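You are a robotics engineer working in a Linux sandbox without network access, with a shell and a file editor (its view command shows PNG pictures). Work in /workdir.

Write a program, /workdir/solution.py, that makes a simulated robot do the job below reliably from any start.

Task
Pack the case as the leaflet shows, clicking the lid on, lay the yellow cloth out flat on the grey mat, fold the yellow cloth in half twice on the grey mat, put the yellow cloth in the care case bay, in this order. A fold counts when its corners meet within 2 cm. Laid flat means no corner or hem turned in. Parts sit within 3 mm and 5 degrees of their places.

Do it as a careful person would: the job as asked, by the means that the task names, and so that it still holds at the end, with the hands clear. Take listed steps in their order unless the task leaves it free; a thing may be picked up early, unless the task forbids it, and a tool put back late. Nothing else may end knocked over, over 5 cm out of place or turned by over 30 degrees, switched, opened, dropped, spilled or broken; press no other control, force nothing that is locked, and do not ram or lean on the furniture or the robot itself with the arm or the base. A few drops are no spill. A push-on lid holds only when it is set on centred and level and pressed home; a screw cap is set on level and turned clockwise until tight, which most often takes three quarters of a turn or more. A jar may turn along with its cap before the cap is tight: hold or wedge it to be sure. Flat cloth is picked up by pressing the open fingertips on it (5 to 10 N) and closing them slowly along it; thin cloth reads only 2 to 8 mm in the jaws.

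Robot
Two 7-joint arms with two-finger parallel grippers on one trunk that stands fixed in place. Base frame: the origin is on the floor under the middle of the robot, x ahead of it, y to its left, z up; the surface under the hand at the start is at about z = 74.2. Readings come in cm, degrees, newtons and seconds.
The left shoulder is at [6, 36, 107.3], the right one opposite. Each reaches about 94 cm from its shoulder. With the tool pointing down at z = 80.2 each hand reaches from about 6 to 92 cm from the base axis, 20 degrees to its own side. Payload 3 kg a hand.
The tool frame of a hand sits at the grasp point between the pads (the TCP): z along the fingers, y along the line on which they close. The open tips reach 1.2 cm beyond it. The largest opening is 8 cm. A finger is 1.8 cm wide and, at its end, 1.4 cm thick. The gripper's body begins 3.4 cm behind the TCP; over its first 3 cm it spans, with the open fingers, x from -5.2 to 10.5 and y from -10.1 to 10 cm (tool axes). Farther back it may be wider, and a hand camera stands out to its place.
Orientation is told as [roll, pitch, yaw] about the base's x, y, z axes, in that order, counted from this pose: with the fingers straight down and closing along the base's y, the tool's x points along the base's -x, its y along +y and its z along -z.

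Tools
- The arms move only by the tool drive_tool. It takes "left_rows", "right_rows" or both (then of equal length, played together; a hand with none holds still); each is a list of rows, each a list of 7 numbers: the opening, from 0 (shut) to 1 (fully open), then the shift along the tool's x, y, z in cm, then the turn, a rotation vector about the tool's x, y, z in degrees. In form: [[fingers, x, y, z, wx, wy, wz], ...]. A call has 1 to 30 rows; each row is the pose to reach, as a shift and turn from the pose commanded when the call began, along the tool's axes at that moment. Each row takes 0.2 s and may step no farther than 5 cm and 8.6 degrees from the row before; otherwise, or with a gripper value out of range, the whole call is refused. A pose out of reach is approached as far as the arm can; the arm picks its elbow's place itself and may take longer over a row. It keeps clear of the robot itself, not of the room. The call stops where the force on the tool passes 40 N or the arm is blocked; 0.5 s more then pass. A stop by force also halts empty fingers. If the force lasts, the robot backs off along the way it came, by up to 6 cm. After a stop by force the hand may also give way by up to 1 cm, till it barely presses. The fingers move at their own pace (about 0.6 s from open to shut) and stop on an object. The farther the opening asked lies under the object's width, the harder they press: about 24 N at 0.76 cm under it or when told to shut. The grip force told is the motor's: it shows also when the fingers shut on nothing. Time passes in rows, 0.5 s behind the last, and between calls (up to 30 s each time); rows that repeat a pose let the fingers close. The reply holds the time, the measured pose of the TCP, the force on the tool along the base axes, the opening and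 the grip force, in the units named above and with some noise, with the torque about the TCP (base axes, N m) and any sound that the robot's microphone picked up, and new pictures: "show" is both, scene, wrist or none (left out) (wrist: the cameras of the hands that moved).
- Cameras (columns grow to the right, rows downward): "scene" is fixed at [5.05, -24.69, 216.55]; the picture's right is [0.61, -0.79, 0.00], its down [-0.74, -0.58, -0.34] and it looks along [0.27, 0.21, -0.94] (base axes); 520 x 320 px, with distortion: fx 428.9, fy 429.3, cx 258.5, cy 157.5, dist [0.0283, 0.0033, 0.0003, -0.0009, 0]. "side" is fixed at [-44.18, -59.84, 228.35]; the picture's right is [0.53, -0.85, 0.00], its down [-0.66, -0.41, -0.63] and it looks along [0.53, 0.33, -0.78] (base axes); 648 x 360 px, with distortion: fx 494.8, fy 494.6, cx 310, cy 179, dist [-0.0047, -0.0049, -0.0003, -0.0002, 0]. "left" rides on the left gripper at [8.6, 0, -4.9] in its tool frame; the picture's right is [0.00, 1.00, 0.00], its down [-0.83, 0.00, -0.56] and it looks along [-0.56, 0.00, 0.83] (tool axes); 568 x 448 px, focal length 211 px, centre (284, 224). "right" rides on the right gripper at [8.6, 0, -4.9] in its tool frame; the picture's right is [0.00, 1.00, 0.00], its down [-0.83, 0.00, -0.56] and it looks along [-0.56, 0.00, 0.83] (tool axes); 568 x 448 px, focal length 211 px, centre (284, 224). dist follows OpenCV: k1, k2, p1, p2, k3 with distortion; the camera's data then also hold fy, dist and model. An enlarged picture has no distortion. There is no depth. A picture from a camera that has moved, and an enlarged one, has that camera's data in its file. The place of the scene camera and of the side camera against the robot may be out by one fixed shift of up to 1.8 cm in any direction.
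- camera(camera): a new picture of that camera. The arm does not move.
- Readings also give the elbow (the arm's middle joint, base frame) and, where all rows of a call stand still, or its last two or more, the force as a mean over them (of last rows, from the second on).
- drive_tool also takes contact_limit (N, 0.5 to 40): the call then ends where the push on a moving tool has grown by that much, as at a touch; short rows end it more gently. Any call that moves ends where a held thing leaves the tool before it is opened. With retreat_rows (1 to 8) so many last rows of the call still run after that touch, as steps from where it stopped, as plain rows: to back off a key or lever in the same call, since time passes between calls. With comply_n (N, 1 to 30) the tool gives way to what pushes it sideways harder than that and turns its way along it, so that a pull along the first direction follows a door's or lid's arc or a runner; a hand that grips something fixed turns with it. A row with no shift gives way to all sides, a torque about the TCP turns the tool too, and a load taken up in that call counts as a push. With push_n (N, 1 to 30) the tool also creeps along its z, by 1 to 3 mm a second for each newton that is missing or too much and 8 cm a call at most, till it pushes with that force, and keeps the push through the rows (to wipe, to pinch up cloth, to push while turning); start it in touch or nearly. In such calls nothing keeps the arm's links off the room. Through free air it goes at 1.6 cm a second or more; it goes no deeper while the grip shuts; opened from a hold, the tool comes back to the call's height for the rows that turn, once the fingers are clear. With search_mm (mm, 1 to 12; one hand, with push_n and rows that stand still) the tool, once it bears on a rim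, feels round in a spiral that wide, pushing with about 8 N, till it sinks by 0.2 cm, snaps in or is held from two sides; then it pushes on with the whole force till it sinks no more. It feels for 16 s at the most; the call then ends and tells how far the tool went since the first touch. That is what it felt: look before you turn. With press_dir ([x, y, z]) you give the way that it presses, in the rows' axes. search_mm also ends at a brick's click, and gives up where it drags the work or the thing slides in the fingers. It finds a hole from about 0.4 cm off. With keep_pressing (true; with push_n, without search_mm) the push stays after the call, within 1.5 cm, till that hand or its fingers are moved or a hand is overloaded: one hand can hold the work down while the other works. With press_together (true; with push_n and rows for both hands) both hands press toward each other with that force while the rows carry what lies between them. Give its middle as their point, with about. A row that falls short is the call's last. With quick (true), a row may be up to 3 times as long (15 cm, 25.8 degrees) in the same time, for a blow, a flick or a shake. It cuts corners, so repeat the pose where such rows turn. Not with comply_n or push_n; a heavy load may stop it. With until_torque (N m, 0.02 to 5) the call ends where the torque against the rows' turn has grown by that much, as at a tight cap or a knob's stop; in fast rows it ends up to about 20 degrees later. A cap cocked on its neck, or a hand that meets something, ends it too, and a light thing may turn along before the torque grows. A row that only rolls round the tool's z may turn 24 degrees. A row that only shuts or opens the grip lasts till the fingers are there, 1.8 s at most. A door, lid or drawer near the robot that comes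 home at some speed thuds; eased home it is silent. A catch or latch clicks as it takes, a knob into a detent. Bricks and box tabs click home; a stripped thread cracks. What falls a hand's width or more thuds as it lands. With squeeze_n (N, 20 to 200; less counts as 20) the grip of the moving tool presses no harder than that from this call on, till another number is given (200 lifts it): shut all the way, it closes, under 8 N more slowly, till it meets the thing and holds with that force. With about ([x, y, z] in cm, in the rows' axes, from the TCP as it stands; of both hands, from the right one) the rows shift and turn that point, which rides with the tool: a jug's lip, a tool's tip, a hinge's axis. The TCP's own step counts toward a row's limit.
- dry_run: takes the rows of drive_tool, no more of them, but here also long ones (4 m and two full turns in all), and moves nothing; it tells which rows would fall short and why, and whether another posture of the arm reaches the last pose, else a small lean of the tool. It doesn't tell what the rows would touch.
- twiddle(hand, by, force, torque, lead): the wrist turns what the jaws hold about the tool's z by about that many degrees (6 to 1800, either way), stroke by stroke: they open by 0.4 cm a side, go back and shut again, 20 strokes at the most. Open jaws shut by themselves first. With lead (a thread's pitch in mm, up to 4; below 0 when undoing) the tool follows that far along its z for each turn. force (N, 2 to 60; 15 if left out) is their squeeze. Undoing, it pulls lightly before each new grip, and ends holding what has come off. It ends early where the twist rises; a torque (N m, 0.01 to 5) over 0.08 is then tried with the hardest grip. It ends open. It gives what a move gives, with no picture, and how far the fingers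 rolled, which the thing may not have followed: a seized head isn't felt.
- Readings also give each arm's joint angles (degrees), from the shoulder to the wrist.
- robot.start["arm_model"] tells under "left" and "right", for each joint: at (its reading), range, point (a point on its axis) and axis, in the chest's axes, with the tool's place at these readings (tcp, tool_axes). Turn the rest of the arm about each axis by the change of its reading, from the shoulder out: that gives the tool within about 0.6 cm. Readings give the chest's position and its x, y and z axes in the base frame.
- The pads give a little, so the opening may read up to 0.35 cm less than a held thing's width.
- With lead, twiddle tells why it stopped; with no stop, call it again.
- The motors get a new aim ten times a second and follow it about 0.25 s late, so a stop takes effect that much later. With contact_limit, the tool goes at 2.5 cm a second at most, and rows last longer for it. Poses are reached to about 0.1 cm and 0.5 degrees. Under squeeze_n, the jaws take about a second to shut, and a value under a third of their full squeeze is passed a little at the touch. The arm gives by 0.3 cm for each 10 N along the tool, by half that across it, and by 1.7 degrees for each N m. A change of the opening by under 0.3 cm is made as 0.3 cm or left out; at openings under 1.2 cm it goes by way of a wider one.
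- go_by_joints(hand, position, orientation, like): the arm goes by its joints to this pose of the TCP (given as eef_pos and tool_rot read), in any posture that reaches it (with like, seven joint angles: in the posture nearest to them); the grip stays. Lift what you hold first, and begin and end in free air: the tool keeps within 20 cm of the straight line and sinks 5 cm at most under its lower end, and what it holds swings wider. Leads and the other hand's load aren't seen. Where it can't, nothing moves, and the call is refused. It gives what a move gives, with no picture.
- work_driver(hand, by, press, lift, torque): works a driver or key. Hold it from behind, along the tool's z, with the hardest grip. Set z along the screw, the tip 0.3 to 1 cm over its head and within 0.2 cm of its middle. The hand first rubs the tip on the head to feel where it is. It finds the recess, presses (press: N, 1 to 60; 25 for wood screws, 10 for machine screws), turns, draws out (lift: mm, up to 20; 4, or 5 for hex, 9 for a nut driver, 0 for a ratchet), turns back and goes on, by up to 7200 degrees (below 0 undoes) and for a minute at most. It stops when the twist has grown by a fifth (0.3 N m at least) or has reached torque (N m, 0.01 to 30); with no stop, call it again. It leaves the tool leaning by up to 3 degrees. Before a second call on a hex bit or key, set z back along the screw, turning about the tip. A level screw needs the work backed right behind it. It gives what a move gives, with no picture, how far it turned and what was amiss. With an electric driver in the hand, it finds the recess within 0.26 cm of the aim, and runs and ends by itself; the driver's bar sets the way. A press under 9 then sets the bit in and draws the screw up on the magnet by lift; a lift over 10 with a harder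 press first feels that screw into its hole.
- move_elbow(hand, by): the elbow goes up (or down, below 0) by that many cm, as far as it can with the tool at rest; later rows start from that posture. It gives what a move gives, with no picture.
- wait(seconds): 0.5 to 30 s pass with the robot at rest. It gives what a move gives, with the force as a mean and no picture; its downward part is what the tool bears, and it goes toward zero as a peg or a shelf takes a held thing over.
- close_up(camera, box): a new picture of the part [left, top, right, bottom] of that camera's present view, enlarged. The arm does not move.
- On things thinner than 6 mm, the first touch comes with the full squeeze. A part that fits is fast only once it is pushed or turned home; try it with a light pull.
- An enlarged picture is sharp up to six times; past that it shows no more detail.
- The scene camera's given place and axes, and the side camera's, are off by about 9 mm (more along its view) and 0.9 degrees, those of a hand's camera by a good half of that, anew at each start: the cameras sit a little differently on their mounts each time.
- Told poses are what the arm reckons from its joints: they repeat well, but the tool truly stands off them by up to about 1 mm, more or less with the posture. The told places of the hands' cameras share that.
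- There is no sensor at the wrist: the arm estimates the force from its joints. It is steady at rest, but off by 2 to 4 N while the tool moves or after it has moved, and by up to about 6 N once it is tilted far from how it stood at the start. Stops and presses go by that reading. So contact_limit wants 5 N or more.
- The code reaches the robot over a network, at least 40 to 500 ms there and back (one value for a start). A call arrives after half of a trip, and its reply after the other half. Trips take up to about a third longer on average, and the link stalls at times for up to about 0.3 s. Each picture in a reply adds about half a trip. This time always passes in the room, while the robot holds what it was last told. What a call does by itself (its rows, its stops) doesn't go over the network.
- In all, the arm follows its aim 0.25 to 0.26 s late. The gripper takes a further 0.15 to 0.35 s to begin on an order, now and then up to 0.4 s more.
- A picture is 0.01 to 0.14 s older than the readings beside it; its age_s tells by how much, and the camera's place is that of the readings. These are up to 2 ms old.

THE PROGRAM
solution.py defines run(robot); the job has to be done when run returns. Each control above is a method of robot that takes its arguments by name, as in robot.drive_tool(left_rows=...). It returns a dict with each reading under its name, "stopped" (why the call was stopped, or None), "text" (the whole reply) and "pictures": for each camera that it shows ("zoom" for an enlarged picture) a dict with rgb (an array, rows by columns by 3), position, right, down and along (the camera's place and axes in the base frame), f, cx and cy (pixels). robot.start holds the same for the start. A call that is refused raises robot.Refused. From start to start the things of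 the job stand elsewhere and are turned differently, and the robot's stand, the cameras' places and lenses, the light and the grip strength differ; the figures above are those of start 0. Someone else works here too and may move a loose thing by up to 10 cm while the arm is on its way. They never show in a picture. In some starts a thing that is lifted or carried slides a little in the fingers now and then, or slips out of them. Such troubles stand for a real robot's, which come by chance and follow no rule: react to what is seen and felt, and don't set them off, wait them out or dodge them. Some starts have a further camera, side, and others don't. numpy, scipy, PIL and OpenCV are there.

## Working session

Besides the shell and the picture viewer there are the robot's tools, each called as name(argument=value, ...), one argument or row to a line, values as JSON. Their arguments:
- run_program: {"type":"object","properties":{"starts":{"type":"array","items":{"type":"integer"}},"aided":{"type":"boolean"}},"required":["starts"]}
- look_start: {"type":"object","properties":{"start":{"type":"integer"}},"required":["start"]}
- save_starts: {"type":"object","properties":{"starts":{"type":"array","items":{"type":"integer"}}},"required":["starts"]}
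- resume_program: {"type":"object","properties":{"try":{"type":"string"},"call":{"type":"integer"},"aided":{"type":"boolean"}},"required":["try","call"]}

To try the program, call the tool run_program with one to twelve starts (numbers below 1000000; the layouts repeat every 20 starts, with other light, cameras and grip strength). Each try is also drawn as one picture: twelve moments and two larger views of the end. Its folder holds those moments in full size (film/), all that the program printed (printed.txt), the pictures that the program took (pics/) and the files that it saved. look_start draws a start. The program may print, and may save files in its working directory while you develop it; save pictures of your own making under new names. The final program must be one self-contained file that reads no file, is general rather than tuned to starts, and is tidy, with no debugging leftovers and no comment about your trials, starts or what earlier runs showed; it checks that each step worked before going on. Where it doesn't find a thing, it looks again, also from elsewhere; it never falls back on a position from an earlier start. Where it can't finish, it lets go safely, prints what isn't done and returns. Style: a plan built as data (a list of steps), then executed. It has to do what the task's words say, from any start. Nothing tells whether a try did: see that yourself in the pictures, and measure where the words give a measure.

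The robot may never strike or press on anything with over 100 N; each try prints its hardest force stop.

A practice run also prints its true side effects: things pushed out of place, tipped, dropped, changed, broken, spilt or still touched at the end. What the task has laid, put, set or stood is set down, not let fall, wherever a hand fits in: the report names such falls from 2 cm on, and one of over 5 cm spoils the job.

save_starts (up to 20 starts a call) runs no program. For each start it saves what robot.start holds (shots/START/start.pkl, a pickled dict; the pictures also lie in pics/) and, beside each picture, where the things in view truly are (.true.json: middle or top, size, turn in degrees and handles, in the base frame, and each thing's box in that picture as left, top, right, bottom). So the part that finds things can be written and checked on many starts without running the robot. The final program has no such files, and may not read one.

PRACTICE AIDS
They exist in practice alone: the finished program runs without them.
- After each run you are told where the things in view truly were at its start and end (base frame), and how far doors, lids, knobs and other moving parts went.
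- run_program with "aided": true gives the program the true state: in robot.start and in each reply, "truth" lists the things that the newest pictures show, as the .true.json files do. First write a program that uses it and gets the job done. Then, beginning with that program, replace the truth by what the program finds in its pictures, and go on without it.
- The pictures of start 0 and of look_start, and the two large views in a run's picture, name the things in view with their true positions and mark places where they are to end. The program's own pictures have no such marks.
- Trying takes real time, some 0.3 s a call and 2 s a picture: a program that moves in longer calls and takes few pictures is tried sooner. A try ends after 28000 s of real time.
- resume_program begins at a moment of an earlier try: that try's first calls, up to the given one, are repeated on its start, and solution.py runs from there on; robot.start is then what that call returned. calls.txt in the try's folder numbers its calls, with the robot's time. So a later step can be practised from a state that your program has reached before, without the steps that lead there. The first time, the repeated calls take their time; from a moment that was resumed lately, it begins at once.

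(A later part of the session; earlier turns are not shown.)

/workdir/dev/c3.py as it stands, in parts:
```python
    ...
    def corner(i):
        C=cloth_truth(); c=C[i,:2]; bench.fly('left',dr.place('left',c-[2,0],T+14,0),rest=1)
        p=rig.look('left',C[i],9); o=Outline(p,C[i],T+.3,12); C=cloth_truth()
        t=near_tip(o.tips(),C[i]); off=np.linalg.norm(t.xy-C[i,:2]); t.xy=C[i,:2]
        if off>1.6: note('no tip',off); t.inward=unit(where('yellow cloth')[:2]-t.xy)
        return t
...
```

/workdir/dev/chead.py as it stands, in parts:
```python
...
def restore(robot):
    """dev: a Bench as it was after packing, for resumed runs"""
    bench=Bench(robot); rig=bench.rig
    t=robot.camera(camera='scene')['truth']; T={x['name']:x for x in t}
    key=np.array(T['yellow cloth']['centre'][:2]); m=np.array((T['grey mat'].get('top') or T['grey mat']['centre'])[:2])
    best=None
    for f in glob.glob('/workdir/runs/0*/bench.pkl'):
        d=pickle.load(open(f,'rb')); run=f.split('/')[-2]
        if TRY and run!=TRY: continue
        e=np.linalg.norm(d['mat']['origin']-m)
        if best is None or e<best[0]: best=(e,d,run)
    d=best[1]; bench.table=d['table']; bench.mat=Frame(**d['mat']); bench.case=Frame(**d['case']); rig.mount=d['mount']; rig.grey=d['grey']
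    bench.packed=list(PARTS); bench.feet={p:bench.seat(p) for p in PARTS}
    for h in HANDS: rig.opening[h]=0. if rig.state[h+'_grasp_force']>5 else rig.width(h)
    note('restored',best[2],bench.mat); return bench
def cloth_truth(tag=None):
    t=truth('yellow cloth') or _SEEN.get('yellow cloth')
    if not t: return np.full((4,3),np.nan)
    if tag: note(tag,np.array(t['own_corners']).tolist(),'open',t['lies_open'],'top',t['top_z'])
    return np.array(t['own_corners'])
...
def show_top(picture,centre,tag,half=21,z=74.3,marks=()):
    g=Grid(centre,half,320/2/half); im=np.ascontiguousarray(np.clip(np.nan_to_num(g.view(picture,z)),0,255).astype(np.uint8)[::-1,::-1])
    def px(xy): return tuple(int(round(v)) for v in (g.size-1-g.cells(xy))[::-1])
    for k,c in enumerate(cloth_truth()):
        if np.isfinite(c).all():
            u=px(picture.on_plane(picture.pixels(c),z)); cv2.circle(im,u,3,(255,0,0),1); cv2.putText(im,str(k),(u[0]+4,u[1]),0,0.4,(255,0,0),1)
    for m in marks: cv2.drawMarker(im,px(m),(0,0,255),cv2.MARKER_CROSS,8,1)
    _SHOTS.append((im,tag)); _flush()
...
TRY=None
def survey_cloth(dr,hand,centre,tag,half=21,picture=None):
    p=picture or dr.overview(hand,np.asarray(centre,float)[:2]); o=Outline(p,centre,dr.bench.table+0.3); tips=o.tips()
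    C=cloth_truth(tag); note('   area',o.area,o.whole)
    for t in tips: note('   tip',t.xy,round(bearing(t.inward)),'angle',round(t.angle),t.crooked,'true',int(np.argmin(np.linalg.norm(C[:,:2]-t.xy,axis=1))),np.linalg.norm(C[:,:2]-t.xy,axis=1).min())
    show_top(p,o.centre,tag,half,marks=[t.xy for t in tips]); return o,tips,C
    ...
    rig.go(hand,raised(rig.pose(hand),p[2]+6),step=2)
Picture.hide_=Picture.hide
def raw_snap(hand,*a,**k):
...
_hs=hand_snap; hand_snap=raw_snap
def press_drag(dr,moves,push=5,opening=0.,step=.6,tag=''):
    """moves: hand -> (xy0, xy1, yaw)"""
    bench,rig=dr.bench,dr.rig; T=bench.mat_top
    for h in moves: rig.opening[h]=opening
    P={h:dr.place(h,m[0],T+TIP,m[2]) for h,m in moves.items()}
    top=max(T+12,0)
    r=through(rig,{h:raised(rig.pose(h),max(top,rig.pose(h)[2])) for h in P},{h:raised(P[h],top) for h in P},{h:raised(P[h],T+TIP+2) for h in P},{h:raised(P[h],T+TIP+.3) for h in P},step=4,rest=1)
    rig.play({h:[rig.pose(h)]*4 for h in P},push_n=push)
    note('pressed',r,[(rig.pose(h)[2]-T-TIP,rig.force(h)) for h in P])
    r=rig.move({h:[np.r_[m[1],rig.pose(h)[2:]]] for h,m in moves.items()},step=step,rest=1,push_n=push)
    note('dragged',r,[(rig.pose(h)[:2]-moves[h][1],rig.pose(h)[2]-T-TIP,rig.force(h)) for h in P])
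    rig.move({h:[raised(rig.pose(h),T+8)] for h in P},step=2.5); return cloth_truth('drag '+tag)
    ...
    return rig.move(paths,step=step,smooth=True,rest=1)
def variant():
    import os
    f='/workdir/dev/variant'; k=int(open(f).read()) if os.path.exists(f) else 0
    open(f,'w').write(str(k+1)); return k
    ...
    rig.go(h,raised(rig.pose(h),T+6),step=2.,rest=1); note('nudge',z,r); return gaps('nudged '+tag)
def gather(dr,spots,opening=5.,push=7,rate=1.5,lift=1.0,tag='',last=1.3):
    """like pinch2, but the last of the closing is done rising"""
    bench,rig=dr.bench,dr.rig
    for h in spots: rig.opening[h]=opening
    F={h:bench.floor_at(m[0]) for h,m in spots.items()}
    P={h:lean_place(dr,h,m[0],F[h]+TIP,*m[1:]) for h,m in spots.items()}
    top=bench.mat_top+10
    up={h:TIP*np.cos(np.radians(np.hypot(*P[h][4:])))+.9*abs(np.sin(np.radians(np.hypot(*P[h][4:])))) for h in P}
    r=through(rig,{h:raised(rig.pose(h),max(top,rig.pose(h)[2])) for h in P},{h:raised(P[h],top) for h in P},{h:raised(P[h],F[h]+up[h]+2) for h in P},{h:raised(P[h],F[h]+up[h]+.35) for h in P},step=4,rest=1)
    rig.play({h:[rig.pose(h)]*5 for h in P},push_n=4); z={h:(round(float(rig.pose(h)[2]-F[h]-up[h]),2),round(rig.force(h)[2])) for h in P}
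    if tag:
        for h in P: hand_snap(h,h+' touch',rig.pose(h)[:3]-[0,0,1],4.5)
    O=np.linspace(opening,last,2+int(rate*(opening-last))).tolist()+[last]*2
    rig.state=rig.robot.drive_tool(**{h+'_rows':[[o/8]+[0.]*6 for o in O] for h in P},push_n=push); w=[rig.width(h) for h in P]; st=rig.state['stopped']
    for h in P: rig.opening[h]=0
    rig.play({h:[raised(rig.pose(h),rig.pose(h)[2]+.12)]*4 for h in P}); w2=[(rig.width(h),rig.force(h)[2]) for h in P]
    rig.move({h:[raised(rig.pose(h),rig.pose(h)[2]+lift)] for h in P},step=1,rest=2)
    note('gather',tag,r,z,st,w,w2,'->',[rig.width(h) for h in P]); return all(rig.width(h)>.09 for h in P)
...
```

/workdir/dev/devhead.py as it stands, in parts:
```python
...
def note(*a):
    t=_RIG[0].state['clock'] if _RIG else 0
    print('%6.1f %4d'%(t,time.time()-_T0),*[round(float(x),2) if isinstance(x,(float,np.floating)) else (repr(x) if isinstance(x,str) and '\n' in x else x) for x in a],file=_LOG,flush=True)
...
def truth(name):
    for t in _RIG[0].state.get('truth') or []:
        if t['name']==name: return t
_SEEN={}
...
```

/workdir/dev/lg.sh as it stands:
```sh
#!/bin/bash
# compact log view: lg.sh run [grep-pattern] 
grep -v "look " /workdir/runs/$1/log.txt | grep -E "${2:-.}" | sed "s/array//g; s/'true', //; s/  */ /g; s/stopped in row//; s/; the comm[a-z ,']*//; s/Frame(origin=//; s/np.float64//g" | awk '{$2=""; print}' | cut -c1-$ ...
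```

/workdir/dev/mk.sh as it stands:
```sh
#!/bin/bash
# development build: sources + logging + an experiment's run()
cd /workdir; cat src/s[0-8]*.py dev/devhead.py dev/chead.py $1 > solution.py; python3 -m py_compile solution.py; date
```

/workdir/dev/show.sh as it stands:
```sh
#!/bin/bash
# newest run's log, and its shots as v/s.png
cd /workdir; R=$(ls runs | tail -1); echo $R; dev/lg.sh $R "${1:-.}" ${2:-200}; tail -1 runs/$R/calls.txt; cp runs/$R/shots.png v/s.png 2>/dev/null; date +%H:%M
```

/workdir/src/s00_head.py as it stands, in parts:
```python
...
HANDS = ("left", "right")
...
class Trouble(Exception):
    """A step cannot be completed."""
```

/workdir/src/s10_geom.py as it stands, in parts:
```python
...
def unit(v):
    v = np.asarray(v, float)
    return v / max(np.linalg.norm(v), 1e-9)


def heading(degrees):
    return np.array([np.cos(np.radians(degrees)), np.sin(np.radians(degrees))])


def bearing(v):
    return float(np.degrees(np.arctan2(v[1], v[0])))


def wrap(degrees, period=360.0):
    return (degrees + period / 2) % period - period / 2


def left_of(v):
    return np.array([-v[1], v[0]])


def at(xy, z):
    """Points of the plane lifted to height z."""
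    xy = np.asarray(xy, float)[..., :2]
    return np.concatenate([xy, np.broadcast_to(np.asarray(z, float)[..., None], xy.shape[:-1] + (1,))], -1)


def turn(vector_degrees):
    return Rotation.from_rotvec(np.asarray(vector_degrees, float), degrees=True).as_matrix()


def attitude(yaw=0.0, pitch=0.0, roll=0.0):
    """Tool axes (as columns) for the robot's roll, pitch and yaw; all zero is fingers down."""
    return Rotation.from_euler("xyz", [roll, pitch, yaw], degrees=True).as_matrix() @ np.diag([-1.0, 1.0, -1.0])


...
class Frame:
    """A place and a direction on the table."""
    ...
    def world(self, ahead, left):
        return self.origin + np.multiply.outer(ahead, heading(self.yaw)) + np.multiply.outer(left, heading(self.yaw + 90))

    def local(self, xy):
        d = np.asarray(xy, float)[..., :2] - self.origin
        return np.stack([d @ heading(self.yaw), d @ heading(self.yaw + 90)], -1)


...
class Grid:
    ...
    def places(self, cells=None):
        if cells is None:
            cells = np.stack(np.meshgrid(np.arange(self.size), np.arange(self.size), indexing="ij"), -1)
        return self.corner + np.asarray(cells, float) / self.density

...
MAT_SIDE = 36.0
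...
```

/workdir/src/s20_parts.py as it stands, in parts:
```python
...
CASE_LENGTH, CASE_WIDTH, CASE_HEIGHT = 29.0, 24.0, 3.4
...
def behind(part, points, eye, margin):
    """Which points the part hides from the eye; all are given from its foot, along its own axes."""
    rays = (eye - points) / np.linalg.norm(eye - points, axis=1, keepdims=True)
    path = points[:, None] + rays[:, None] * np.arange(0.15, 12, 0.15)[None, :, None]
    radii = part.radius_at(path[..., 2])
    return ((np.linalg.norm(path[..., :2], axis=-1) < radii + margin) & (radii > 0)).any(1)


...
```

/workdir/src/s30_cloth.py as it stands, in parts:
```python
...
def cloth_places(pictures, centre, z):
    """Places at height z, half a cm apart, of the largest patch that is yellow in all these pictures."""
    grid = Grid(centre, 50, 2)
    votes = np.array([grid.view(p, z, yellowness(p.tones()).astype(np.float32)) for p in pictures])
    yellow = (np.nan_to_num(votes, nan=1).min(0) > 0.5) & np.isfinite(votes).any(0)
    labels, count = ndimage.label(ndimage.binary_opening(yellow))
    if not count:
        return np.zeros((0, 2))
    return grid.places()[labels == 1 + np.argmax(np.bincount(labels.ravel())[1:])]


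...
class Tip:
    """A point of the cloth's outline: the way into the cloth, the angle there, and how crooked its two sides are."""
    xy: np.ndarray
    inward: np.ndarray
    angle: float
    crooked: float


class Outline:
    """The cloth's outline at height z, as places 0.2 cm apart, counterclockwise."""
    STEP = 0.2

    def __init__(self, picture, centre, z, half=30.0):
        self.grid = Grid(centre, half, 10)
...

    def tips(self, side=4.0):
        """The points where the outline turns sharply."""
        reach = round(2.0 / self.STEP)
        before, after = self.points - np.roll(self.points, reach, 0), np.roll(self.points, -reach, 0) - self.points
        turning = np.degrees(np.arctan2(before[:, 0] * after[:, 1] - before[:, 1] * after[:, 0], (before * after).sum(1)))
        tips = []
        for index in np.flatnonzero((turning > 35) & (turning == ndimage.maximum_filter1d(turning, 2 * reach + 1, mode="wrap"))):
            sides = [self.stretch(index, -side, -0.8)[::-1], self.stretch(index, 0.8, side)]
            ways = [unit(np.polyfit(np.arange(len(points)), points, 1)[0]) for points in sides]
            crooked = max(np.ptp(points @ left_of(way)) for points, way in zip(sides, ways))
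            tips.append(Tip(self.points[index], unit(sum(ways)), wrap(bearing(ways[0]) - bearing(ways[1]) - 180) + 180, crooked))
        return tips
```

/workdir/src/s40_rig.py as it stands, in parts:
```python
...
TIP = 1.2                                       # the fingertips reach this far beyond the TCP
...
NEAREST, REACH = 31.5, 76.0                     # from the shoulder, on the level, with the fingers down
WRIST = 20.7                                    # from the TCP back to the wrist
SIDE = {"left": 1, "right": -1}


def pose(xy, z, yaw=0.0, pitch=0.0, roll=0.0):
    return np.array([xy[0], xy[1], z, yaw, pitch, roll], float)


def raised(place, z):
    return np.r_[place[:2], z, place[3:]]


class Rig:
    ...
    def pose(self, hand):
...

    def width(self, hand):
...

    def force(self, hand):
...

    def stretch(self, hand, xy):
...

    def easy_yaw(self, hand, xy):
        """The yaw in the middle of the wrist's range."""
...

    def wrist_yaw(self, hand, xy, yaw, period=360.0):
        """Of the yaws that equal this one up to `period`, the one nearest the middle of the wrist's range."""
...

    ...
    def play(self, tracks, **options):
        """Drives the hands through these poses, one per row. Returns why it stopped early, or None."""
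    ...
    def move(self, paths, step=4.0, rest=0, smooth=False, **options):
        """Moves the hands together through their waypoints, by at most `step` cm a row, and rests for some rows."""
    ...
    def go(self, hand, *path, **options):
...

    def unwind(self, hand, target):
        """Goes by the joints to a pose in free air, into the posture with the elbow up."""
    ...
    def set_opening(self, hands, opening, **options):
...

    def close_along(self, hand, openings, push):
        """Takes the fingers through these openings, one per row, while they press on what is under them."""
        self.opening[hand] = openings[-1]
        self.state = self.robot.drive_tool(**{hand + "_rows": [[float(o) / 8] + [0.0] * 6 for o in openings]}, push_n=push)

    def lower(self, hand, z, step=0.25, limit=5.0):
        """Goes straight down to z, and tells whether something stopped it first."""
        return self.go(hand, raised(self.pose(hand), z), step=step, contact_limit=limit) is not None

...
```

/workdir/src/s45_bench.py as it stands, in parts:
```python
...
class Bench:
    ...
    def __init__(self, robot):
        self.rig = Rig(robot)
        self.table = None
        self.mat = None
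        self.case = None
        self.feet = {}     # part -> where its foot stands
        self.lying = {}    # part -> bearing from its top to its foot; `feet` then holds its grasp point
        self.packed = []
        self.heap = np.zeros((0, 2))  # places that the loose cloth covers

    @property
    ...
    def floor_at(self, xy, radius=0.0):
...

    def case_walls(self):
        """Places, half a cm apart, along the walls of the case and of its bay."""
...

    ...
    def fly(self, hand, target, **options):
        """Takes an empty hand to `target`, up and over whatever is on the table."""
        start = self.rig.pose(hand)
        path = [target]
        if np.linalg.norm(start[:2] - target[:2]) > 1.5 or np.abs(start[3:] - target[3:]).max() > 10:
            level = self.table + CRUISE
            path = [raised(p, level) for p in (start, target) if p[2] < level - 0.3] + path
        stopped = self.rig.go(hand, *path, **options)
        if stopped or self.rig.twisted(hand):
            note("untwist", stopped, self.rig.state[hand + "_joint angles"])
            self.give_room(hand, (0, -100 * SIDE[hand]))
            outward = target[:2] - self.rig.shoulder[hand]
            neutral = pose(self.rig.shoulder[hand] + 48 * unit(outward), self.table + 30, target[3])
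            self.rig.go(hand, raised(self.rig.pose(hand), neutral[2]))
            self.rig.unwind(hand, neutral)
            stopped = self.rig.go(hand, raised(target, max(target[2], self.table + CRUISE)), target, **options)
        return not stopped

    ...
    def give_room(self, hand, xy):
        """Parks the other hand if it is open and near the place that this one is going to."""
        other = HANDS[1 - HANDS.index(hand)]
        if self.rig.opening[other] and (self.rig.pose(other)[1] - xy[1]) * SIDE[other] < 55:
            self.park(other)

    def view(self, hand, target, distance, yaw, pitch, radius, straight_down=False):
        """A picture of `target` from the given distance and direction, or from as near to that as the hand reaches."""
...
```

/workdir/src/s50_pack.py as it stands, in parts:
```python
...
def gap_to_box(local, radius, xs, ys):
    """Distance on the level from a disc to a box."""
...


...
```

```bash
cd /workdir && cp -r src /workdir/dev/src_bak1 && python3 - <<'E'
s=open('src/s30_cloth.py').read()
s=s.replace('''        if not count:
            raise Trouble("the cloth is not in the picture")
        self.mask''','''        if (labels > 0).sum() < 30 * self.grid.density ** 2:
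            raise Trouble("the cloth is not in the picture")
        self.mask''')
s=s.replace('''    def tips(self, side=4.0):''','''    def nearest(self, xy):
        return int(np.argmin(np.linalg.norm(self.points - xy, axis=1)))

    def tip(self, index, side=4.0):
        sides = [self.stretch(index, -side, -0.8)[::-1], self.stretch(index, 0.8, side)]
        ways = [unit(np.polyfit(np.arange(len(points)), points, 1)[0]) for points in sides]
        crooked = max(np.ptp(points @ left_of(way)) for points, way in zip(sides, ways))
        angle = (bearing(ways[0]) - bearing(ways[1])) % 360
        return Tip(self.points[index], heading(bearing(ways[1]) + angle / 2), angle, crooked)

    def edge(self, xy, half=3.5):
        """The point of the outline's straightened course next to xy, and the way into the cloth there."""
        points = self.stretch(self.nearest(xy), -half, half)
        way, middle = unit(np.polyfit(np.arange(len(points)), points, 1)[0]), points.mean(0)
        return middle + way * ((xy - middle) @ way), left_of(way)

    def corners(self):
        """The outermost points toward near right, far right, far left and near left, taking the outline as a box."""
        yaw = wrap(cv2.minAreaRect(self.points.astype(np.float32))[2], 90.0)
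        return [self.tip(int(np.argmax(self.points @ heading(yaw + slant)))) for slant in (-135, -45, 45, 135)]

    def bend(self, first, second):
        """How far the outline strays from the straight line on its way from one tip to the next."""
        start = self.nearest(first.xy)
        points = self.stretch(start, 0, (self.nearest(second.xy) - start) % len(self.points) * self.STEP)
        return float(np.abs((points - first.xy) @ left_of(unit(second.xy - first.xy))).max())

    def tips(self):''')
i=s.index('        tips = []\n')
s=s[:i]+'''        sharp = (turning > 35) & (turning == ndimage.maximum_filter1d(turning, 2 * reach + 1, mode="wrap"))
        return [self.tip(index) for index in np.flatnonzero(sharp)]

'''
s=s.replace('''    crooked: float

''','''    crooked: float

    @property
    def flaw(self):
        """Under 1 for what looks like a corner of the cloth lying open."""
        return max(abs(self.angle - 89) / 13, self.crooked / 0.3)

''')
open('src/s30_cloth.py','w').write(s)

s=open('src/s40_rig.py').read()
a=s.index('    def close_along'); b=s.index('    def lower')
s=s[:a]+'''    def close_along(self, hands, openings, push, shift=(0.0, 0.0)):
        """Takes the fingers through these openings, one per row, while they press on what is under them.

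        The hands move on the level by `shift` for each cm that the fingers close.
        """
        rows = {}
        for hand in hands:
            way = at(shift, 0.0) @ attitude(*self.pose(hand)[3:])
            rows[hand + "_rows"] = [[float(o) / 8, *((openings[0] - o) * way).tolist(), 0.0, 0.0, 0.0] for o in openings]
            self.opening[hand] = openings[-1]
        self.state = self.robot.drive_tool(**rows, push_n=push)

'''+s[b:]
open('src/s40_rig.py','w').write(s)

s=open('src/s45_bench.py').read()
s=s.replace('''            self.give_room(hand, (0, -100 * SIDE[hand]))
            outward = target[:2] - self.rig.shoulder[hand]
            neutral = pose(self.rig.shoulder[hand] + 48 * unit(outward), self.table + 30, target[3])
            self.rig.go(hand, raised(self.rig.pose(hand), neutral[2]))
            self.rig.unwind(hand, neutral)
''','''            outward = unit(target[:2] - self.rig.shoulder[hand])
            if (self.rig.shoulder[hand][1] + 48 * outward[1] - self.rig.pose(OTHER[hand])[1]) * SIDE[hand] < 40:
                outward = heading(10 * SIDE[hand])
            neutral = pose(self.rig.shoulder[hand] + 48 * outward, self.table + 30, target[3])
            self.rig.go(hand, raised(self.rig.pose(hand), neutral[2]), neutral)
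            self.rig.unwind(hand, neutral)
''')
s=s.replace('''        other = HANDS[1 - HANDS.index(hand)]
        if self.rig.opening[other] and (''','''        other = OTHER[hand]
        if other not in self.holding and (''')
s=s.replace('"""Parks the other hand if it is open and near','"""Parks the other hand if it is free and near')
s=s.replace('''        self.packed = []
''','''        self.packed = []
        self.holding = set()  # the hands that hold the cloth
''')
open('src/s45_bench.py','w').write(s)
s=open('src/s40_rig.py').read()
s=s.replace('SIDE = {"left": 1, "right": -1}\n','SIDE = {"left": 1, "right": -1}\nOTHER = {"left": "right", "right": "left"}\n')
open('src/s40_rig.py','w').write(s)
E
cat > src/s60_cloth_hands.py <<'E'
# ---------------------------------------------------------------- the job: handling cloth

CLOTH_SIDE = 29.4
GATHER = 5.0  # opening from which the fingers gather flat cloth


def tilted(place, axis, degrees):
    """The pose leant about a level axis through the TCP."""
    axes = turn(degrees * at(axis, 0.0)) @ attitude(*place[3:])
    roll, pitch, yaw = Rotation.from_matrix(axes @ attitude()).as_euler("xyz", degrees=True)
    return pose(place, place[2], place[3] + wrap(yaw - place[3]), pitch, roll)


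class Draper:
    """Looks at the cloth, and pinches, slides, carries and lays it."""

    def __init__(self, bench):
        self.bench, self.rig = bench, bench.rig
        self.last_seen = None

    # looking

    def outline_from(self, hand, centre, height, radius, yaw=0.0):
        bench = self.bench
        picture = bench.view(hand, at(centre, bench.table), height, yaw, 24, radius, straight_down=True)
        outline = Outline(picture, centre, bench.floor_at(centre) + 0.2, radius + 10)
        shown(picture, outline)
        return outline

    def survey(self, radius=26.0):
        """The cloth's whole outline, from right above it."""
        bench = self.bench
        others = [bench.mat.world(2.0, left) for left in (30, 0, -28)]
        centre = others.pop(0) if self.last_seen is None else self.last_seen
        outline = None
        for attempt in range(7):
            hand = "left" if centre[1] > bench.mat.origin[1] + 12 else "right"
            try:
                outline = self.outline_from(hand, centre, 42, radius, -40 * SIDE[hand] * (attempt // 2 % 2))
            except Trouble:
                if not others:
                    break
                centre = others.pop(0)
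            else:
                if outline.whole and np.linalg.norm(outline.centre - centre) < 7:
                    break
                centre = outline.centre
            radius = 36.0
        if outline is None:
            raise Trouble("the cloth was not found")
        self.last_seen = outline.centre
        return outline

    # poses

    def aloft(self, hand, xy, height, yaw, splay=0.0):
        """The pose this high over the mat, as upright as the arm's reach allows, or splayed to the hand's own side."""
        z = self.bench.mat_top + height
        place = tilted(pose(xy, z, yaw), (-SIDE[hand], 0.0), splay)
        wrist = place[:3] - WRIST * attitude(*place[3:])[:, 2]
        outward = wrist[:2] - self.rig.shoulder[hand]
        distance = np.linalg.norm(outward)
        reach = np.sqrt((REACH + 1) ** 2 - max(wrist[2] - self.rig.shoulder_height, 12) ** 2)
        lean = np.arcsin(np.clip((np.clip(distance, NEAREST, reach) - distance) / WRIST, -0.8, 0.8))
        return tilted(place, left_of(unit(outward)), np.degrees(lean))

    def touching(self, hand, xy, yaw, pitch=None):
        """The pose with both fingertips on the surface at xy; by default as upright as the arm's reach allows."""
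        pitch = np.clip(self.rig.lean(hand, xy, yaw), -30, 35) if pitch is None else pitch
        slant = np.radians(pitch)
        return pose(xy, self.bench.floor_at(xy) + TIP * np.cos(slant) + 0.9 * abs(np.sin(slant)), yaw, pitch)

    def can_touch(self, hand, xy, yaw):
        """Whether the hand gets there, clear of the case's walls and of the parts in it."""
        bench, rig = self.bench, self.rig
        here = Frame(np.asarray(xy[:2]), yaw)
        ahead, aside = np.abs(here.local(bench.case_walls())).T
        near = [min(gap_to_box(here.local(foot), part.radius, (-3.6, 3.6), (-10.1, 10.1)),
                    gap_to_box(here.local(foot), part.radius, (-10.5, 5.2), (-3.5, 3.5)))
                for part, foot in bench.feet.items() if foot[2] + part.height > bench.floor_at(xy) + 4.2]
        return (-30 < rig.lean(hand, xy, yaw) < 35 and abs(yaw - rig.easy_yaw(hand, xy)) < 150 and min(near, default=9) > 0.2
                and not np.any((ahead < 1.5) & (aside < GATHER / 2 + 2.2)))

    # handling

    def press(self, touches, opening):
        """Sets the fingertips down in these poses, lightly."""
        bench, rig = self.bench, self.rig
        hovers = {hand: raised(touch, bench.table + 12) for hand, touch in touches.items()}
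        for hand, hover in hovers.items():
            rig.opening[hand] = opening
            if np.abs(rig.pose(hand) - hover)[[0, 1, 3]].max() > 8:
                if len(touches) == 1:
                    bench.give_room(hand, hover)
                bench.fly(hand, hover + np.r_[0, 8 * SIDE[hand] * (len(touches) - 1), 0, 0, 0, 0])
        rig.move({hand: [raised(touch, rig.pose(hand)[2]), raised(touch, touch[2] + 1.8)] for hand, touch in touches.items()})
        rig.move({hand: [raised(touch, touch[2] + 0.35)] for hand, touch in touches.items()}, step=0.5, rest=1, contact_limit=12)
        rig.play({hand: [rig.pose(hand)] * 5 for hand in touches}, push_n=4)
        note("press", *[(hand[0], touch[[0, 1, 3, 4]], (rig.pose(hand) - touch)[:3], rig.force(hand)[2]) for hand, touch in touches.items()])

    def rise(self, hands, by, **options):
        self.rig.move({hand: [raised(self.rig.pose(hand), self.rig.pose(hand)[2] + by)] for hand in hands}, **options)

    def holds(self):
        """Whether the cloth is still in all hands that had it."""
        lost = {hand for hand in self.bench.holding if self.rig.width(hand) < 0.08}
        if lost:
            note("CLOTH LOST", lost, [self.rig.pose(hand)[:3] for hand in lost])
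        self.bench.holding -= lost
        return not lost

    def pinch(self, touches, opening=GATHER, shift=(0.0, 0.0)):
        """Presses the open fingertips on the cloth and closes them along it. True if all these hands then hold it."""
        rig = self.rig
        self.press(touches, opening)
        rig.close_along(touches, [*np.linspace(opening, 1.3, 7), 1.3, 1.3], 7, shift)
        for hand in touches:
            rig.opening[hand] = 0.0
        self.rise(touches, 0.12, rest=4)
        self.rise(touches, 0.8, step=1.0, rest=2)
        rig.play({hand: [rig.pose(hand)] * 2 for hand in touches})
        note("pinch", [(hand, rig.width(hand)) for hand in touches]); cloth_note("   pinched")
        self.bench.holding |= set(touches)
        return self.holds()

    def slide(self, touches, ends, opening=0.0):
        """Presses the fingertips on the cloth and draws its top layer along to these places."""
        rig = self.rig
        self.press(touches, opening)
        rig.move({hand: [np.r_[ends[hand], rig.pose(hand)[2:]]] for hand in touches}, step=0.7, rest=1, push_n=5)
        self.rise(touches, 6.0, step=2.5)

    def carry(self, *stations, step=3.0):
        """Takes the hands that hold the cloth through these stations. False once one of them has lost it."""
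        for station in stations:
            for _ in range(3):
                stopped = self.rig.move({hand: [place] for hand, place in station.items()}, step=step, smooth=True, rest=1)
                if not self.holds():
                    return False
                if not stopped:
                    break
        return True

    def drape(self, station, length, drag=3.0, low=TIP + 1.0):
        """Lets the cloth hang, and lays it down trailing behind the hands.

        `station(short, height)` gives the hands' poses that far short of where they end.
        `length` is how far the cloth hangs below the TCP.
        """
        run = length - 2.2 + drag
        if not self.carry(station(run, length + 3.5)):
            return False
        self.rig.play({hand: [self.rig.pose(hand)] * 3 for hand in self.bench.holding})
        cloth_note("   hung"); note("   ", [(self.rig.width(h), self.rig.force(h)) for h in self.bench.holding])
        return self.carry(station(run - 2.0, length), station(4.0, low + 3.0), station(0.0, low), step=2.5)

    def release(self, hands=None, opening=4.0):
        hands = list(self.bench.holding if hands is None else hands)
        if hands:
            self.rig.set_opening(hands, opening)
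            self.bench.holding -= set(hands)
            self.rise(hands, 8.0, step=2.0)

E
cat > src/s70_spread.py <<'E'
# ---------------------------------------------------------------- the job: laying the cloth out flat

class Spreader:
    """Opens the cloth up and lays it out on the mat.

    Cloth that is drawn over the table trails its farthest corner, flat and alone. That gives one corner;
    held there and somewhere across, it trails the next one. Held by these two, it is laid out and then smoothed.
    """

    def __init__(self, draper):
        self.draper, self.bench, self.rig = draper, draper.bench, draper.rig
        self.chance = np.random.default_rng(0)

    @property
    def middle(self):
        """Where the middle of the flat cloth belongs: on the mat, a little away from the case."""
        return self.bench.mat.world(0.0, 1.2)

    @property
    def open_ground(self):
        """A place beside the case and before the leaflet that both hands reach well."""
        x, y = self.bench.mat.origin
        return np.array([np.clip(50, x - 10, x + 4), np.clip(-2, y + 10, y + 20)])

    # judging

    def lies_flat(self, outline):
        """Whether the outline is a square on the mat, with whole corners and straight hems."""
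        corners = outline.corners()
        pairs = list(zip(corners, corners[1:] + corners[:1]))
        sides = [np.linalg.norm(a.xy - b.xy) for a, b in pairs]
        bends = [outline.bend(a, b) for a, b in pairs]
        out = np.abs(self.bench.mat.local([corner.xy for corner in corners])).max()
        note("flat?", outline.area, np.array(sides), np.array([c.flaw for c in corners]), np.array(bends), out)
        return (outline.whole and outline.area > 0.975 * CLOTH_SIDE ** 2 and min(sides) > CLOTH_SIDE - 0.8
                and max(corner.flaw for corner in corners) < 1 and max(bends) < 0.8 and out < MAT_SIDE / 2 - 0.3)

    def best_hem(self, outline):
        """The cleaner of the near and the far hem, as (flaw, its side, its corner for each hand)."""
        near_right, far_right, far_left, near_left = outline.corners()
        hems = []
        for way, right, left in ((-1, near_right, near_left), (1, far_right, far_left)):
            across = left.xy - right.xy
            flaw = max(right.flaw, left.flaw, (CLOTH_SIDE - np.linalg.norm(across)) / 2.5, abs(bearing(across) - 90) / 30)
            hems.append((flaw, way, {"left": left, "right": right}))
        return min(hems, key=lambda hem: hem[0])

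    # steps

    def take_anywhere(self, outline):
        """Pinches the cloth some way from a tip, so that its other corners will hang apart. Gives the hand, or None."""
        spots = []
        for tip in outline.tips() or outline.corners():
            for way in (-7.0, 7.0):
                index = outline.nearest(tip.xy)
                edge, inward = outline.edge(outline.stretch(index, way, way)[0], 2.5)
                spots.append((min(tip.flaw, 3) + abs(np.linalg.norm(edge - tip.xy) - 7), edge + 1.8 * inward, bearing(inward)))
        spots += [(6.0, outline.centre, yaw) for yaw in (0.0, 90.0)]
        choices = [(flaw + self.chance.uniform(0, 1.5) + 10 * (hand == "right"), hand, xy, self.rig.wrist_yaw(hand, xy, yaw, 180))
                   for flaw, xy, yaw in spots for hand in HANDS]
        for _, hand, xy, yaw in sorted(choices, key=lambda choice: choice[0]):
            if self.draper.can_touch(hand, xy, yaw):
                return hand if self.draper.pinch({hand: self.draper.touching(hand, xy, yaw)}, GATHER + 1) else None
        raise Trouble("the cloth lies out of reach")

    def trail_out(self, hand):
        """Hangs the cloth from one hand and lays it along the open ground, toward the left."""
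        draper = self.draper
        end = self.open_ground + [0, 24 if hand == "left" else 20]
        yaw = -60 * SIDE[hand]
        self.bench.give_room(hand, end)
        start = self.rig.pose(hand)
        draper.last_seen = start[:2]
        if not draper.carry({hand: draper.aloft(hand, start[:2], max(start[2] - self.bench.mat_top, 32), start[3])}):
            return False
        draper.last_seen = self.open_ground + [0, 6]
        return (draper.drape(lambda short, height: {hand: draper.aloft(hand, end - [0, short], height, yaw)}, 41, 5, 4.0)
                and draper.carry({hand: draper.aloft(hand, end - [0, 3.5], 3.0, yaw)}))

    def take_trailing_corner(self, hand, way, expected, yaw):
        """Pinches the corner that reaches farthest along `way`, while the other hand keeps its hold."""
        draper, rig = self.draper, self.rig
        for inset in (2.4, 3.6, 2.8):
            for _ in range(2):
                outline = draper.outline_from(hand, expected, 27, 17, yaw)
                tip = outline.tip(int(np.argmax(outline.points @ way)))
                close, expected = np.linalg.norm(tip.xy - expected) < 8, tip.xy
                if close:
                    break
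            outward = bearing(way) + np.clip(wrap(bearing(-tip.inward) - bearing(way)), -50, 50)
            xy, grip_yaw = tip.xy - inset * heading(outward), outward - 90 * SIDE[hand]
            note("trailing", hand, tip.xy, outward, tip.angle, tip.crooked, true_corner(tip.xy), np.linalg.norm(xy - rig.pose(OTHER[hand])[:2]))
            if np.linalg.norm(xy - rig.pose(OTHER[hand])[:2]) < 21 or not draper.can_touch(hand, xy, grip_yaw):
                return False
            if draper.pinch({hand: draper.touching(hand, xy, grip_yaw)}):
                return True
            if not self.bench.holding:
                return False
        return False

    def lay(self, end, way, span, length, drag):
        """Hangs the cloth between both hands and lays it down along x, the hands ending on either side of `end`."""
        draper, rig = self.draper, self.rig

        def station(short, height):
            return {hand: draper.aloft(hand, end + [-way * short, SIDE[hand] * span / 2], height, -45 * way * SIDE[hand])
                    for hand in HANDS}

        draper.last_seen = end - [way * length / 2, 0]
        middle, across = (rig.pose("left") + rig.pose("right"))[:2] / 2, unit((rig.pose("left") - rig.pose("right"))[:2])
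        lifted = {hand: draper.aloft(hand, middle + SIDE[hand] * span / 2 * across, 18, rig.pose(hand)[3]) for hand in HANDS}
        return draper.carry(lifted) and draper.drape(station, length, drag)

    def lay_out(self, way, span):
        """Lays the cloth, held by two neighbouring corners, out on the mat."""
        return self.lay(self.middle + [12.0 if way > 0 else -13.5, 0], way, span, CLOTH_SIDE - 2.0, 3.5)

    def open_up(self, outline):
        """From any heap to the cloth lying roughly open on the mat. False if a step fails."""
        draper, rig = self.draper, self.rig
        ground = self.open_ground
        if self.take_anywhere(outline) != "left" or not self.trail_out("left"):
            return False
        if not self.take_trailing_corner("right", heading(-90), ground - [0, 10], 30):
            return False
        span = np.linalg.norm((rig.pose("left") - rig.pose("right"))[:2]) - 1.0
        end = np.array([max(self.bench.mat.origin[0] - 17, 33), ground[1]])
        if not self.lay(end, -1, span, 28.0, 3.0):
            return False
        draper.release(["left"])
        if not draper.carry({"right": draper.aloft("right", rig.pose("right")[:2] + [2.0, 1.0], 2.5, rig.pose("right")[3])}):
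            return False
        return self.take_trailing_corner("left", heading(0), end + [22, -1], -45) and self.lay_out(1, 23.0)

    def lay_again(self, way, corners):
        """Takes the cloth by the corners of one hem and lays it out once more."""
        spots = {hand: (tip.xy + 2.4 * tip.inward, self.rig.wrist_yaw(hand, tip.xy, bearing(-tip.inward) - 90 * SIDE[hand]))
                 for hand, tip in corners.items()}
        span = np.linalg.norm(spots["left"][0] - spots["right"][0]) - 0.5
        return (all(self.draper.can_touch(hand, *spot) for hand, spot in spots.items())
                and self.draper.pinch({hand: self.draper.touching(hand, *spot) for hand, spot in spots.items()})
                and self.lay_out(way, span))

    def smooth(self, way, corners, beyond):
        """Draws the corners of one hem apart, and to `beyond` past their places. The opposite hem unrolls behind."""
        inset = 1.9
        ends = {hand: self.middle + (CLOTH_SIDE / 2 - inset) * np.array([way, SIDE[hand]]) + [way * beyond, 0.3 * SIDE[hand]]
                for hand in HANDS}
        starts = {hand: tip.xy - inset * np.array([way, SIDE[hand]]) for hand, tip in corners.items()}
        for hand in HANDS:
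            ends[hand][0] = way * max(way * ends[hand][0], way * starts[hand][0] + 1.0)
        pitch = {hand: max((self.rig.lean(hand, xy[hand], 0.0) for xy in (starts, ends)), key=abs) for hand in HANDS}
        self.draper.slide({hand: self.draper.touching(hand, starts[hand], 0.0, pitch[hand]) for hand in HANDS}, ends)
        self.draper.last_seen = self.middle

    def put_down(self):
        """After a step that failed: lays down what is still held, and lets go."""
        draper = self.draper
        if len(self.bench.holding) == 1 and self.rig.pose(*self.bench.holding)[2] > self.bench.table + 6 or self.bench.holding == {"right"}:
            self.trail_out(*self.bench.holding)
        draper.release()

    def spread(self):
        """Lays the cloth out flat on the mat, and gives its outline."""
        draper = self.draper
        smoothed = laid_again = 0
        for _ in range(24):
            outline = draper.survey()
            cloth_note("spread")
            if self.lies_flat(outline) and smoothed:
                return outline
            flaw, way, corners = self.best_hem(outline)
            share = outline.area / CLOTH_SIDE ** 2
            placed = np.abs(outline.centre - self.middle).max() < 7
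            note("   hem", flaw, way, share, smoothed, laid_again)
            if share > 0.88 and flaw < 1.5 and placed and smoothed < 4:
                if smoothed % 2:
                    way = -last_way
                    near_right, far_right, far_left, near_left = outline.corners()
                    corners = {"left": far_left, "right": far_right} if way > 0 else {"left": near_left, "right": near_right}
                self.smooth(way, corners, 0.0 if smoothed % 2 else 2.5)
                smoothed, last_way = smoothed + 1, way
                continue
            smoothed = 0
            if share > 0.62 and flaw < 1.2 and laid_again < 2:
                laid_again += 1
                done = self.lay_again(way, corners)
            else:
                laid_again = 0
                done = self.open_up(outline)
            if not done:
                note("step failed")
                self.put_down()
            draper.release()
        raise Trouble("the cloth could not be laid out flat")

E
cat > src/s80_fold.py <<'E'
# ---------------------------------------------------------------- the job: folding and stowing the cloth

TUNE = dict(nudge=1.1, cover=0.6, bias=0.6, fold_in=0.5, fold_pitch=18.0, drag=3.5, roll=0.0, low=TIP + 1.2, grip=0)


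class Folder:
    """Folds the cloth by lifting it along its middle line and laying it down with both halves trailing."""

    def __init__(self, draper):
        self.draper, self.bench, self.rig = draper, draper.bench, draper.rig

    def lay_folded(self, end, way, yaws, splay=0.0, drag=3.0, low=TIP + 1.0, roll=0.0):
        """Lays the cloth down along `way`, the fold line between the hands ending at `end`."""
        draper, rig = self.draper, self.rig
        apart = (rig.pose("left") - rig.pose("right"))[:2]
        offset = left_of(way) * np.sign(apart @ left_of(way)) * np.linalg.norm(apart) / 2

        def station(short, height):
            return {hand: tilted(draper.aloft(hand, end - short * way + SIDE[hand] * offset, height, yaws[hand], splay),
                                 left_of(way), roll * (short < 5)) for hand in HANDS}

        draper.last_seen = end - way * CLOTH_SIDE / 4
        if not (draper.carry(station(CLOTH_SIDE / 3, 10.0)) and draper.drape(station, CLOTH_SIDE / 2, drag, low)):
            return False
        cloth_note("   laid")
        draper.release()
        return True

    def fold_once(self, outline):
        """Folds the flat cloth to a strip that runs along x, open to the left."""
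        draper = self.draper
        near_right, far_right, far_left, near_left = (corner.xy for corner in outline.corners())
        touches = {}
        for hand, ends in (("left", near_right + near_left), ("right", far_right + far_left)):
            edge, inward = outline.edge(ends / 2)
            touches[hand] = draper.touching(hand, edge + 1.3 * inward, wrap(bearing(inward), 180))
        return draper.pinch(touches) and self.lay_folded(self.bench.mat.world(0.0, -4.5), heading(-90), {"left": 0, "right": 0})

    def fold_again(self, outline):
        """Folds the strip to a packet with its back to the robot.

        Fingertips drag only the layer that they touch, so the upper hem is first slid off the lower one.
        """
        draper = self.draper
        near_right, far_right, far_left, near_left = (corner.xy for corner in outline.corners())
        hem, inward = outline.edge((near_left + far_left) / 2 + [TUNE["bias"], 0])
        back, across = outline.edge((near_right + far_right) / 2 + [TUNE["bias"], 0])
        start = hem + (1.0 - 0.9) * inward
        draper.slide({"left": draper.touching("left", start, bearing(inward))}, {"left": start + TUNE["nudge"] * inward}, GATHER)
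        cloth_note("   nudged")
        slant = np.radians(TUNE["fold_pitch"])
        touches = {"left": draper.touching("left", hem + (TUNE["cover"] - 0.9) * inward, bearing(inward), 0.0),
                   "right": draper.touching("right", back + (TUNE["fold_in"] + 0.9 * np.cos(slant) - TIP * np.sin(slant)) * across,
                                            bearing(across), TUNE["fold_pitch"])}
        return draper.pinch(touches) and self.lay_folded(self.bench.mat.world(-6.0, 1.2), heading(180), {"left": -90, "right": 90},
                                                         15.0, TUNE["drag"], TUNE["low"], TUNE["roll"])

    def stow(self, outline):
        """Takes the packet by its back and lays it into the bay, the same way up."""
        draper, bench = self.draper, self.bench
        near_right, _, _, near_left = (corner.xy for corner in outline.corners())
        back, inward = outline.edge((near_right + near_left) / 2)
        yaw = bearing(inward) + 90
        if not draper.pinch({"right": draper.touching("right", back + 1.6 * inward, yaw)}, 5.5, inward / 2):
            return False
        end = bench.case.world(-CASE_LENGTH / 2 + 4.4, 0.0)

        def station(short, height):
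            return {"right": draper.aloft("right", end + short * heading(bench.case.yaw), height + 0.4, bench.case.yaw + 90)}

        start = self.rig.pose("right")
        draper.last_seen = bench.case.world(-4.0, 0.0)
        run = CLOTH_SIDE / 2 - 1.2
        if not draper.carry({"right": draper.aloft("right", start[:2] + 7 * inward, 10.0, yaw)},
                            {"right": draper.aloft("right", start[:2] + 7 * inward, 21.0, yaw)}, station(run, 21.0)):
            return False
        if not draper.drape(station, CLOTH_SIDE / 2 - 0.5, 1.5):
            return False
        cloth_note("   laid")
        draper.release(opening=3.0)
        return True

E
cat > dev/chead2.py <<'E'
def cloth_note(tag):
    t=truth('yellow cloth') or _SEEN.get('yellow cloth')
    if not t: return
    C=np.array(t['own_corners']); g={'%d%d'%(j,i):round(float(np.linalg.norm(C[i]-C[j])),1) for i in range(4) for j in range(i) if np.linalg.norm(C[i]-C[j])<6}
    note(tag,str((C-[0,0,74.2]).round(1).tolist()).replace(' ',''),t['lies_open'],round(t['top_z']-74.2,1),str(g).replace(' ','').replace("'",''))
def true_corner(xy):
    C=cloth_truth(); d=np.linalg.norm(C[:,:2]-xy,axis=1); return 'true %d %.1f'%(np.argmin(d),d.min()) if np.isfinite(d).all() else ''
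def shown(picture,outline):
    ext=np.abs(outline.points-outline.centre).max()
    show_top(picture,outline.centre,'%d'%_RIG[0].state['clock'],11 if ext<10 else 21 if ext<19 else 26,marks=[t.xy for t in outline.tips()])
def dims(outline,tag):
    c=outline.corners(); P=list(zip(c,c[1:]+c[:1]))
    note(tag,'area',outline.area,'sides',np.array([np.linalg.norm(a.xy-b.xy) for a,b in P]),'flaw',np.array([t.flaw for t in c]),'bend',np.array([outline.bend(a,b) for a,b in P]),np.array([t.xy for t in c]).round(1).tolist()); cloth_note(tag)
E
python3 - <<'E'
import re
s=open('/workdir/dev/chead.py').read()
s=s[:s.index('def survey_cloth')]+s[s.index('Picture.hide_='):s.index('def press_drag')]+s[s.index('def variant'):s.index('def gather')]
open('/workdir/dev/chead_old.py','w').write(open('/workdir/dev/chead.py').read())
s=s.replace("for h in HANDS: rig.opening[h]=0. if rig.state[h+'_grasp_force']>5 else rig.width(h)","for h in HANDS: rig.opening[h]=0. if rig.state[h+'_grasp_force']>5 else rig.width(h)\n    bench.holding={h for h in HANDS if rig.opening[h]==0 and rig.width(h)>.08}")
open('/workdir/dev/chead.py','w').write(s+open('/workdir/dev/chead2.py').read())
E
grep -n "CASE_LENGTH\|RACK_EDGE\|HOLE_ROW" src/s20_parts.py | head -4
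cat > dev/c1.py <<'E'
TRY='009_start0'
def run(robot):
    bench=restore(robot); dr=Draper(bench); f=Folder(dr); dr.last_seen=bench.mat.origin
    o=dr.survey(); Spreader(dr).lies_flat(o)
    if not f.fold_once(o): return
    o=dr.survey(20); dims(o,'strip')
    if not f.fold_again(o): return
    o=dr.survey(14); dims(o,'packet')
    if not f.stow(o): return
    o=dr.survey(14); dims(o,'stowed')
E
dev/mk.sh dev/c1.py
```

```text
74:CASE_LENGTH, CASE_WIDTH, CASE_HEIGHT = 29.0, 24.0, 3.4
76:BAY_MIDDLE, RACK_EDGE = -3.9, 6.2
77:HOLE_ROW = 9.97
227:    case, step = find_rectangle(pine, grid, CASE_LENGTH, CASE_WIDTH, np.arange(-90, 90, 3))
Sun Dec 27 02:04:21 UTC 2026
```

resume_program(
  try="026_start0",
  call=225,
  aided=true,
)

```text
start 0: the program ran to its end; ended at 538 s after 37 calls; force stops 0; side effects: none; picture: runs/036_start0/film.png
truly, at the start (base frame, cm): polish bottle middle [37.8, 37.2, 78.4], turned -79.0 degrees; wax tin middle [44.9, 41.0, 75.8], turned 169.0 degrees; rouge stick middle [46.4, 23.5, 77.0], turned -100.0 degrees; wax brush middle [54.3, 19.7, 77.8], turned 28.0 degrees; red lid middle [35.2, 18.0, 74.6], turned -126.0 degrees; yellow cloth middle [58.6, 31.5, 75.8], its own corners [[55.6, 42.4, 74.1], [55.5, 33.3, 74.1], [69.1, 23.7, 74.1], [48.5, 27.6, 74.1]], 30% lying open; grey mat top [51.0, -3.5, 74.2], turned -90.0 degrees; care case bay top [44.1, -36.0, 74.6], turned -90.0 degrees; pine care case middle [48.0, -36.0, 75.7], turned -90.0 degrees; leaflet middle [79.4, -28.9, 87.3], turned -107.0 degrees
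truly, at the end (base frame, cm): polish bottle middle [58.0, -27.4, 78.9], turned -80.0 degrees; wax tin middle [58.1, -33.9, 76.4], turned -42.0 degrees; rouge stick middle [58.0, -40.1, 77.6], turned -100.0 degrees; wax brush middle [58.0, -44.9, 78.4], turned -22.0 degrees; red lid middle [58.1, -33.9, 77.9], turned -126.0 degrees; yellow cloth middle [50.9, -2.3, 74.3], its own corners [[36.1, 4.7, 74.3], [65.4, 4.5, 74.3], [65.8, 4.8, 74.3], [36.6, 4.5, 74.5]], 51% lying open; grey mat top [51.0, -3.5, 74.2], turned -90.0 degrees; care case bay top [44.1, -36.0, 74.6], turned -90.0 degrees; pine care case middle [48.0, -36.0, 75.7], turned -90.0 degrees; leaflet middle [79.4, -28.9, 87.3], turned -107.0 degrees
```

```bash
cd /workdir && dev/show.sh . 230
```

```text
036_start0
460.9  restored 009_start0 ([50.92, -3.45]), yaw=0.0)
462.5  flat? 854.58 [29.43 28.63 28.9 29.2 ] [0.4 0.26 0.38 0.62] [0.18 0.25 0.55 0.13] 15.67
474.0  press ('l', ([37.07, -3.19, 0. , 0. ]), ([ 0.05, -0.04, 0.17]), (3.0)) ('r', ([63.63, -2.1 , 0.34, 0. ]), ([ 0.09, -0.01, 0.14]), (2.9))
482.2  pinch [('left', 0.22), ('right', 0.22)]
482.2  pinched [[35.8,-16.0,0.7],[65.4,-14.4,0.8],[64.9,10.8,0.1],[35.4,9.1,0.1]] 0.86 2.5 {}
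488.1  hung [[35.9,5.7,4.1],[65.3,6.5,4.2],[65.9,8.3,3.9],[36.7,7.3,4.2]] 0.07 18.8 {12:1.9,03:1.8}
488.1  [(0.22, ([ 0.6, 0. , -1.3])), (0.22, ([ 0.7, 0.7, -0.1]))]
494.7  laid [[36.1,4.7,0.1],[65.4,4.6,0.1],[65.9,5.1,0.2],[36.4,4.5,0.2]] 0.5 2.7 {12:0.7,03:0.4}
504.4  strip area 440.17 sides [29.69 14.51 29.41 14.1 ] flaw [0.22 0.25 0.25 0.59] bend [0.25 0.18 0.54 0.18] [[36.3, -9.7], [66.0, -9.6], [65.7, 4.9], [36.3, 4.4]]
504.4  strip [[36.1,4.7,0.1],[65.4,4.6,0.1],[65.9,5.1,0.2],[36.4,4.5,0.3]] 0.53 1.2 {12:0.7,03:0.4}
518.0  press ('l', ([ 51.56, 4.85, -89.82, 0. ]), ([ 0.04, -0.03, 0.23]), (2.9))
520.6  nudged [[36.1,4.7,0.1],[65.4,4.5,0.1],[65.8,4.8,0.1],[36.6,4.5,0.3]] 0.51 1.0 {12:0.5,03:0.6}
526.8  STOP right hand out of reach, approached as far as the arm can row 2 (row 2: the arm would meet the other arm; short by 3.0 cm and 0.0 degrees)
529.3  STOP right hand out of reach, approached as far as the arm can row 9 (row 9: the arm would meet the other arm; short by 0.7 cm and 0.0 degrees)
531.0  press ('l', ([ 51.56, 5.25, -89.82, 0. ]), ([-0.01, -0.06, 2.72]), (-0.8)) ('r', ([51.73, -8.77, 90. , 18. ]), ([-0.04, -2.19, 5.78]), (-1.1))
537.9  pinch [('left', 0.0), ('right', 0.0)]
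537.9  pinched [[36.1,4.7,0.1],[65.4,4.5,0.1],[65.8,4.8,0.1],[36.6,4.5,0.3]] 0.51 1.0 {12:0.5,03:0.6}
537.9  CLOTH LOST {'left', 'right'} [([51.55, 5.26, 77.09]), ([ 51.72, -11.55, 80.49])]
262 537.9 s drive_tool
02:07
```

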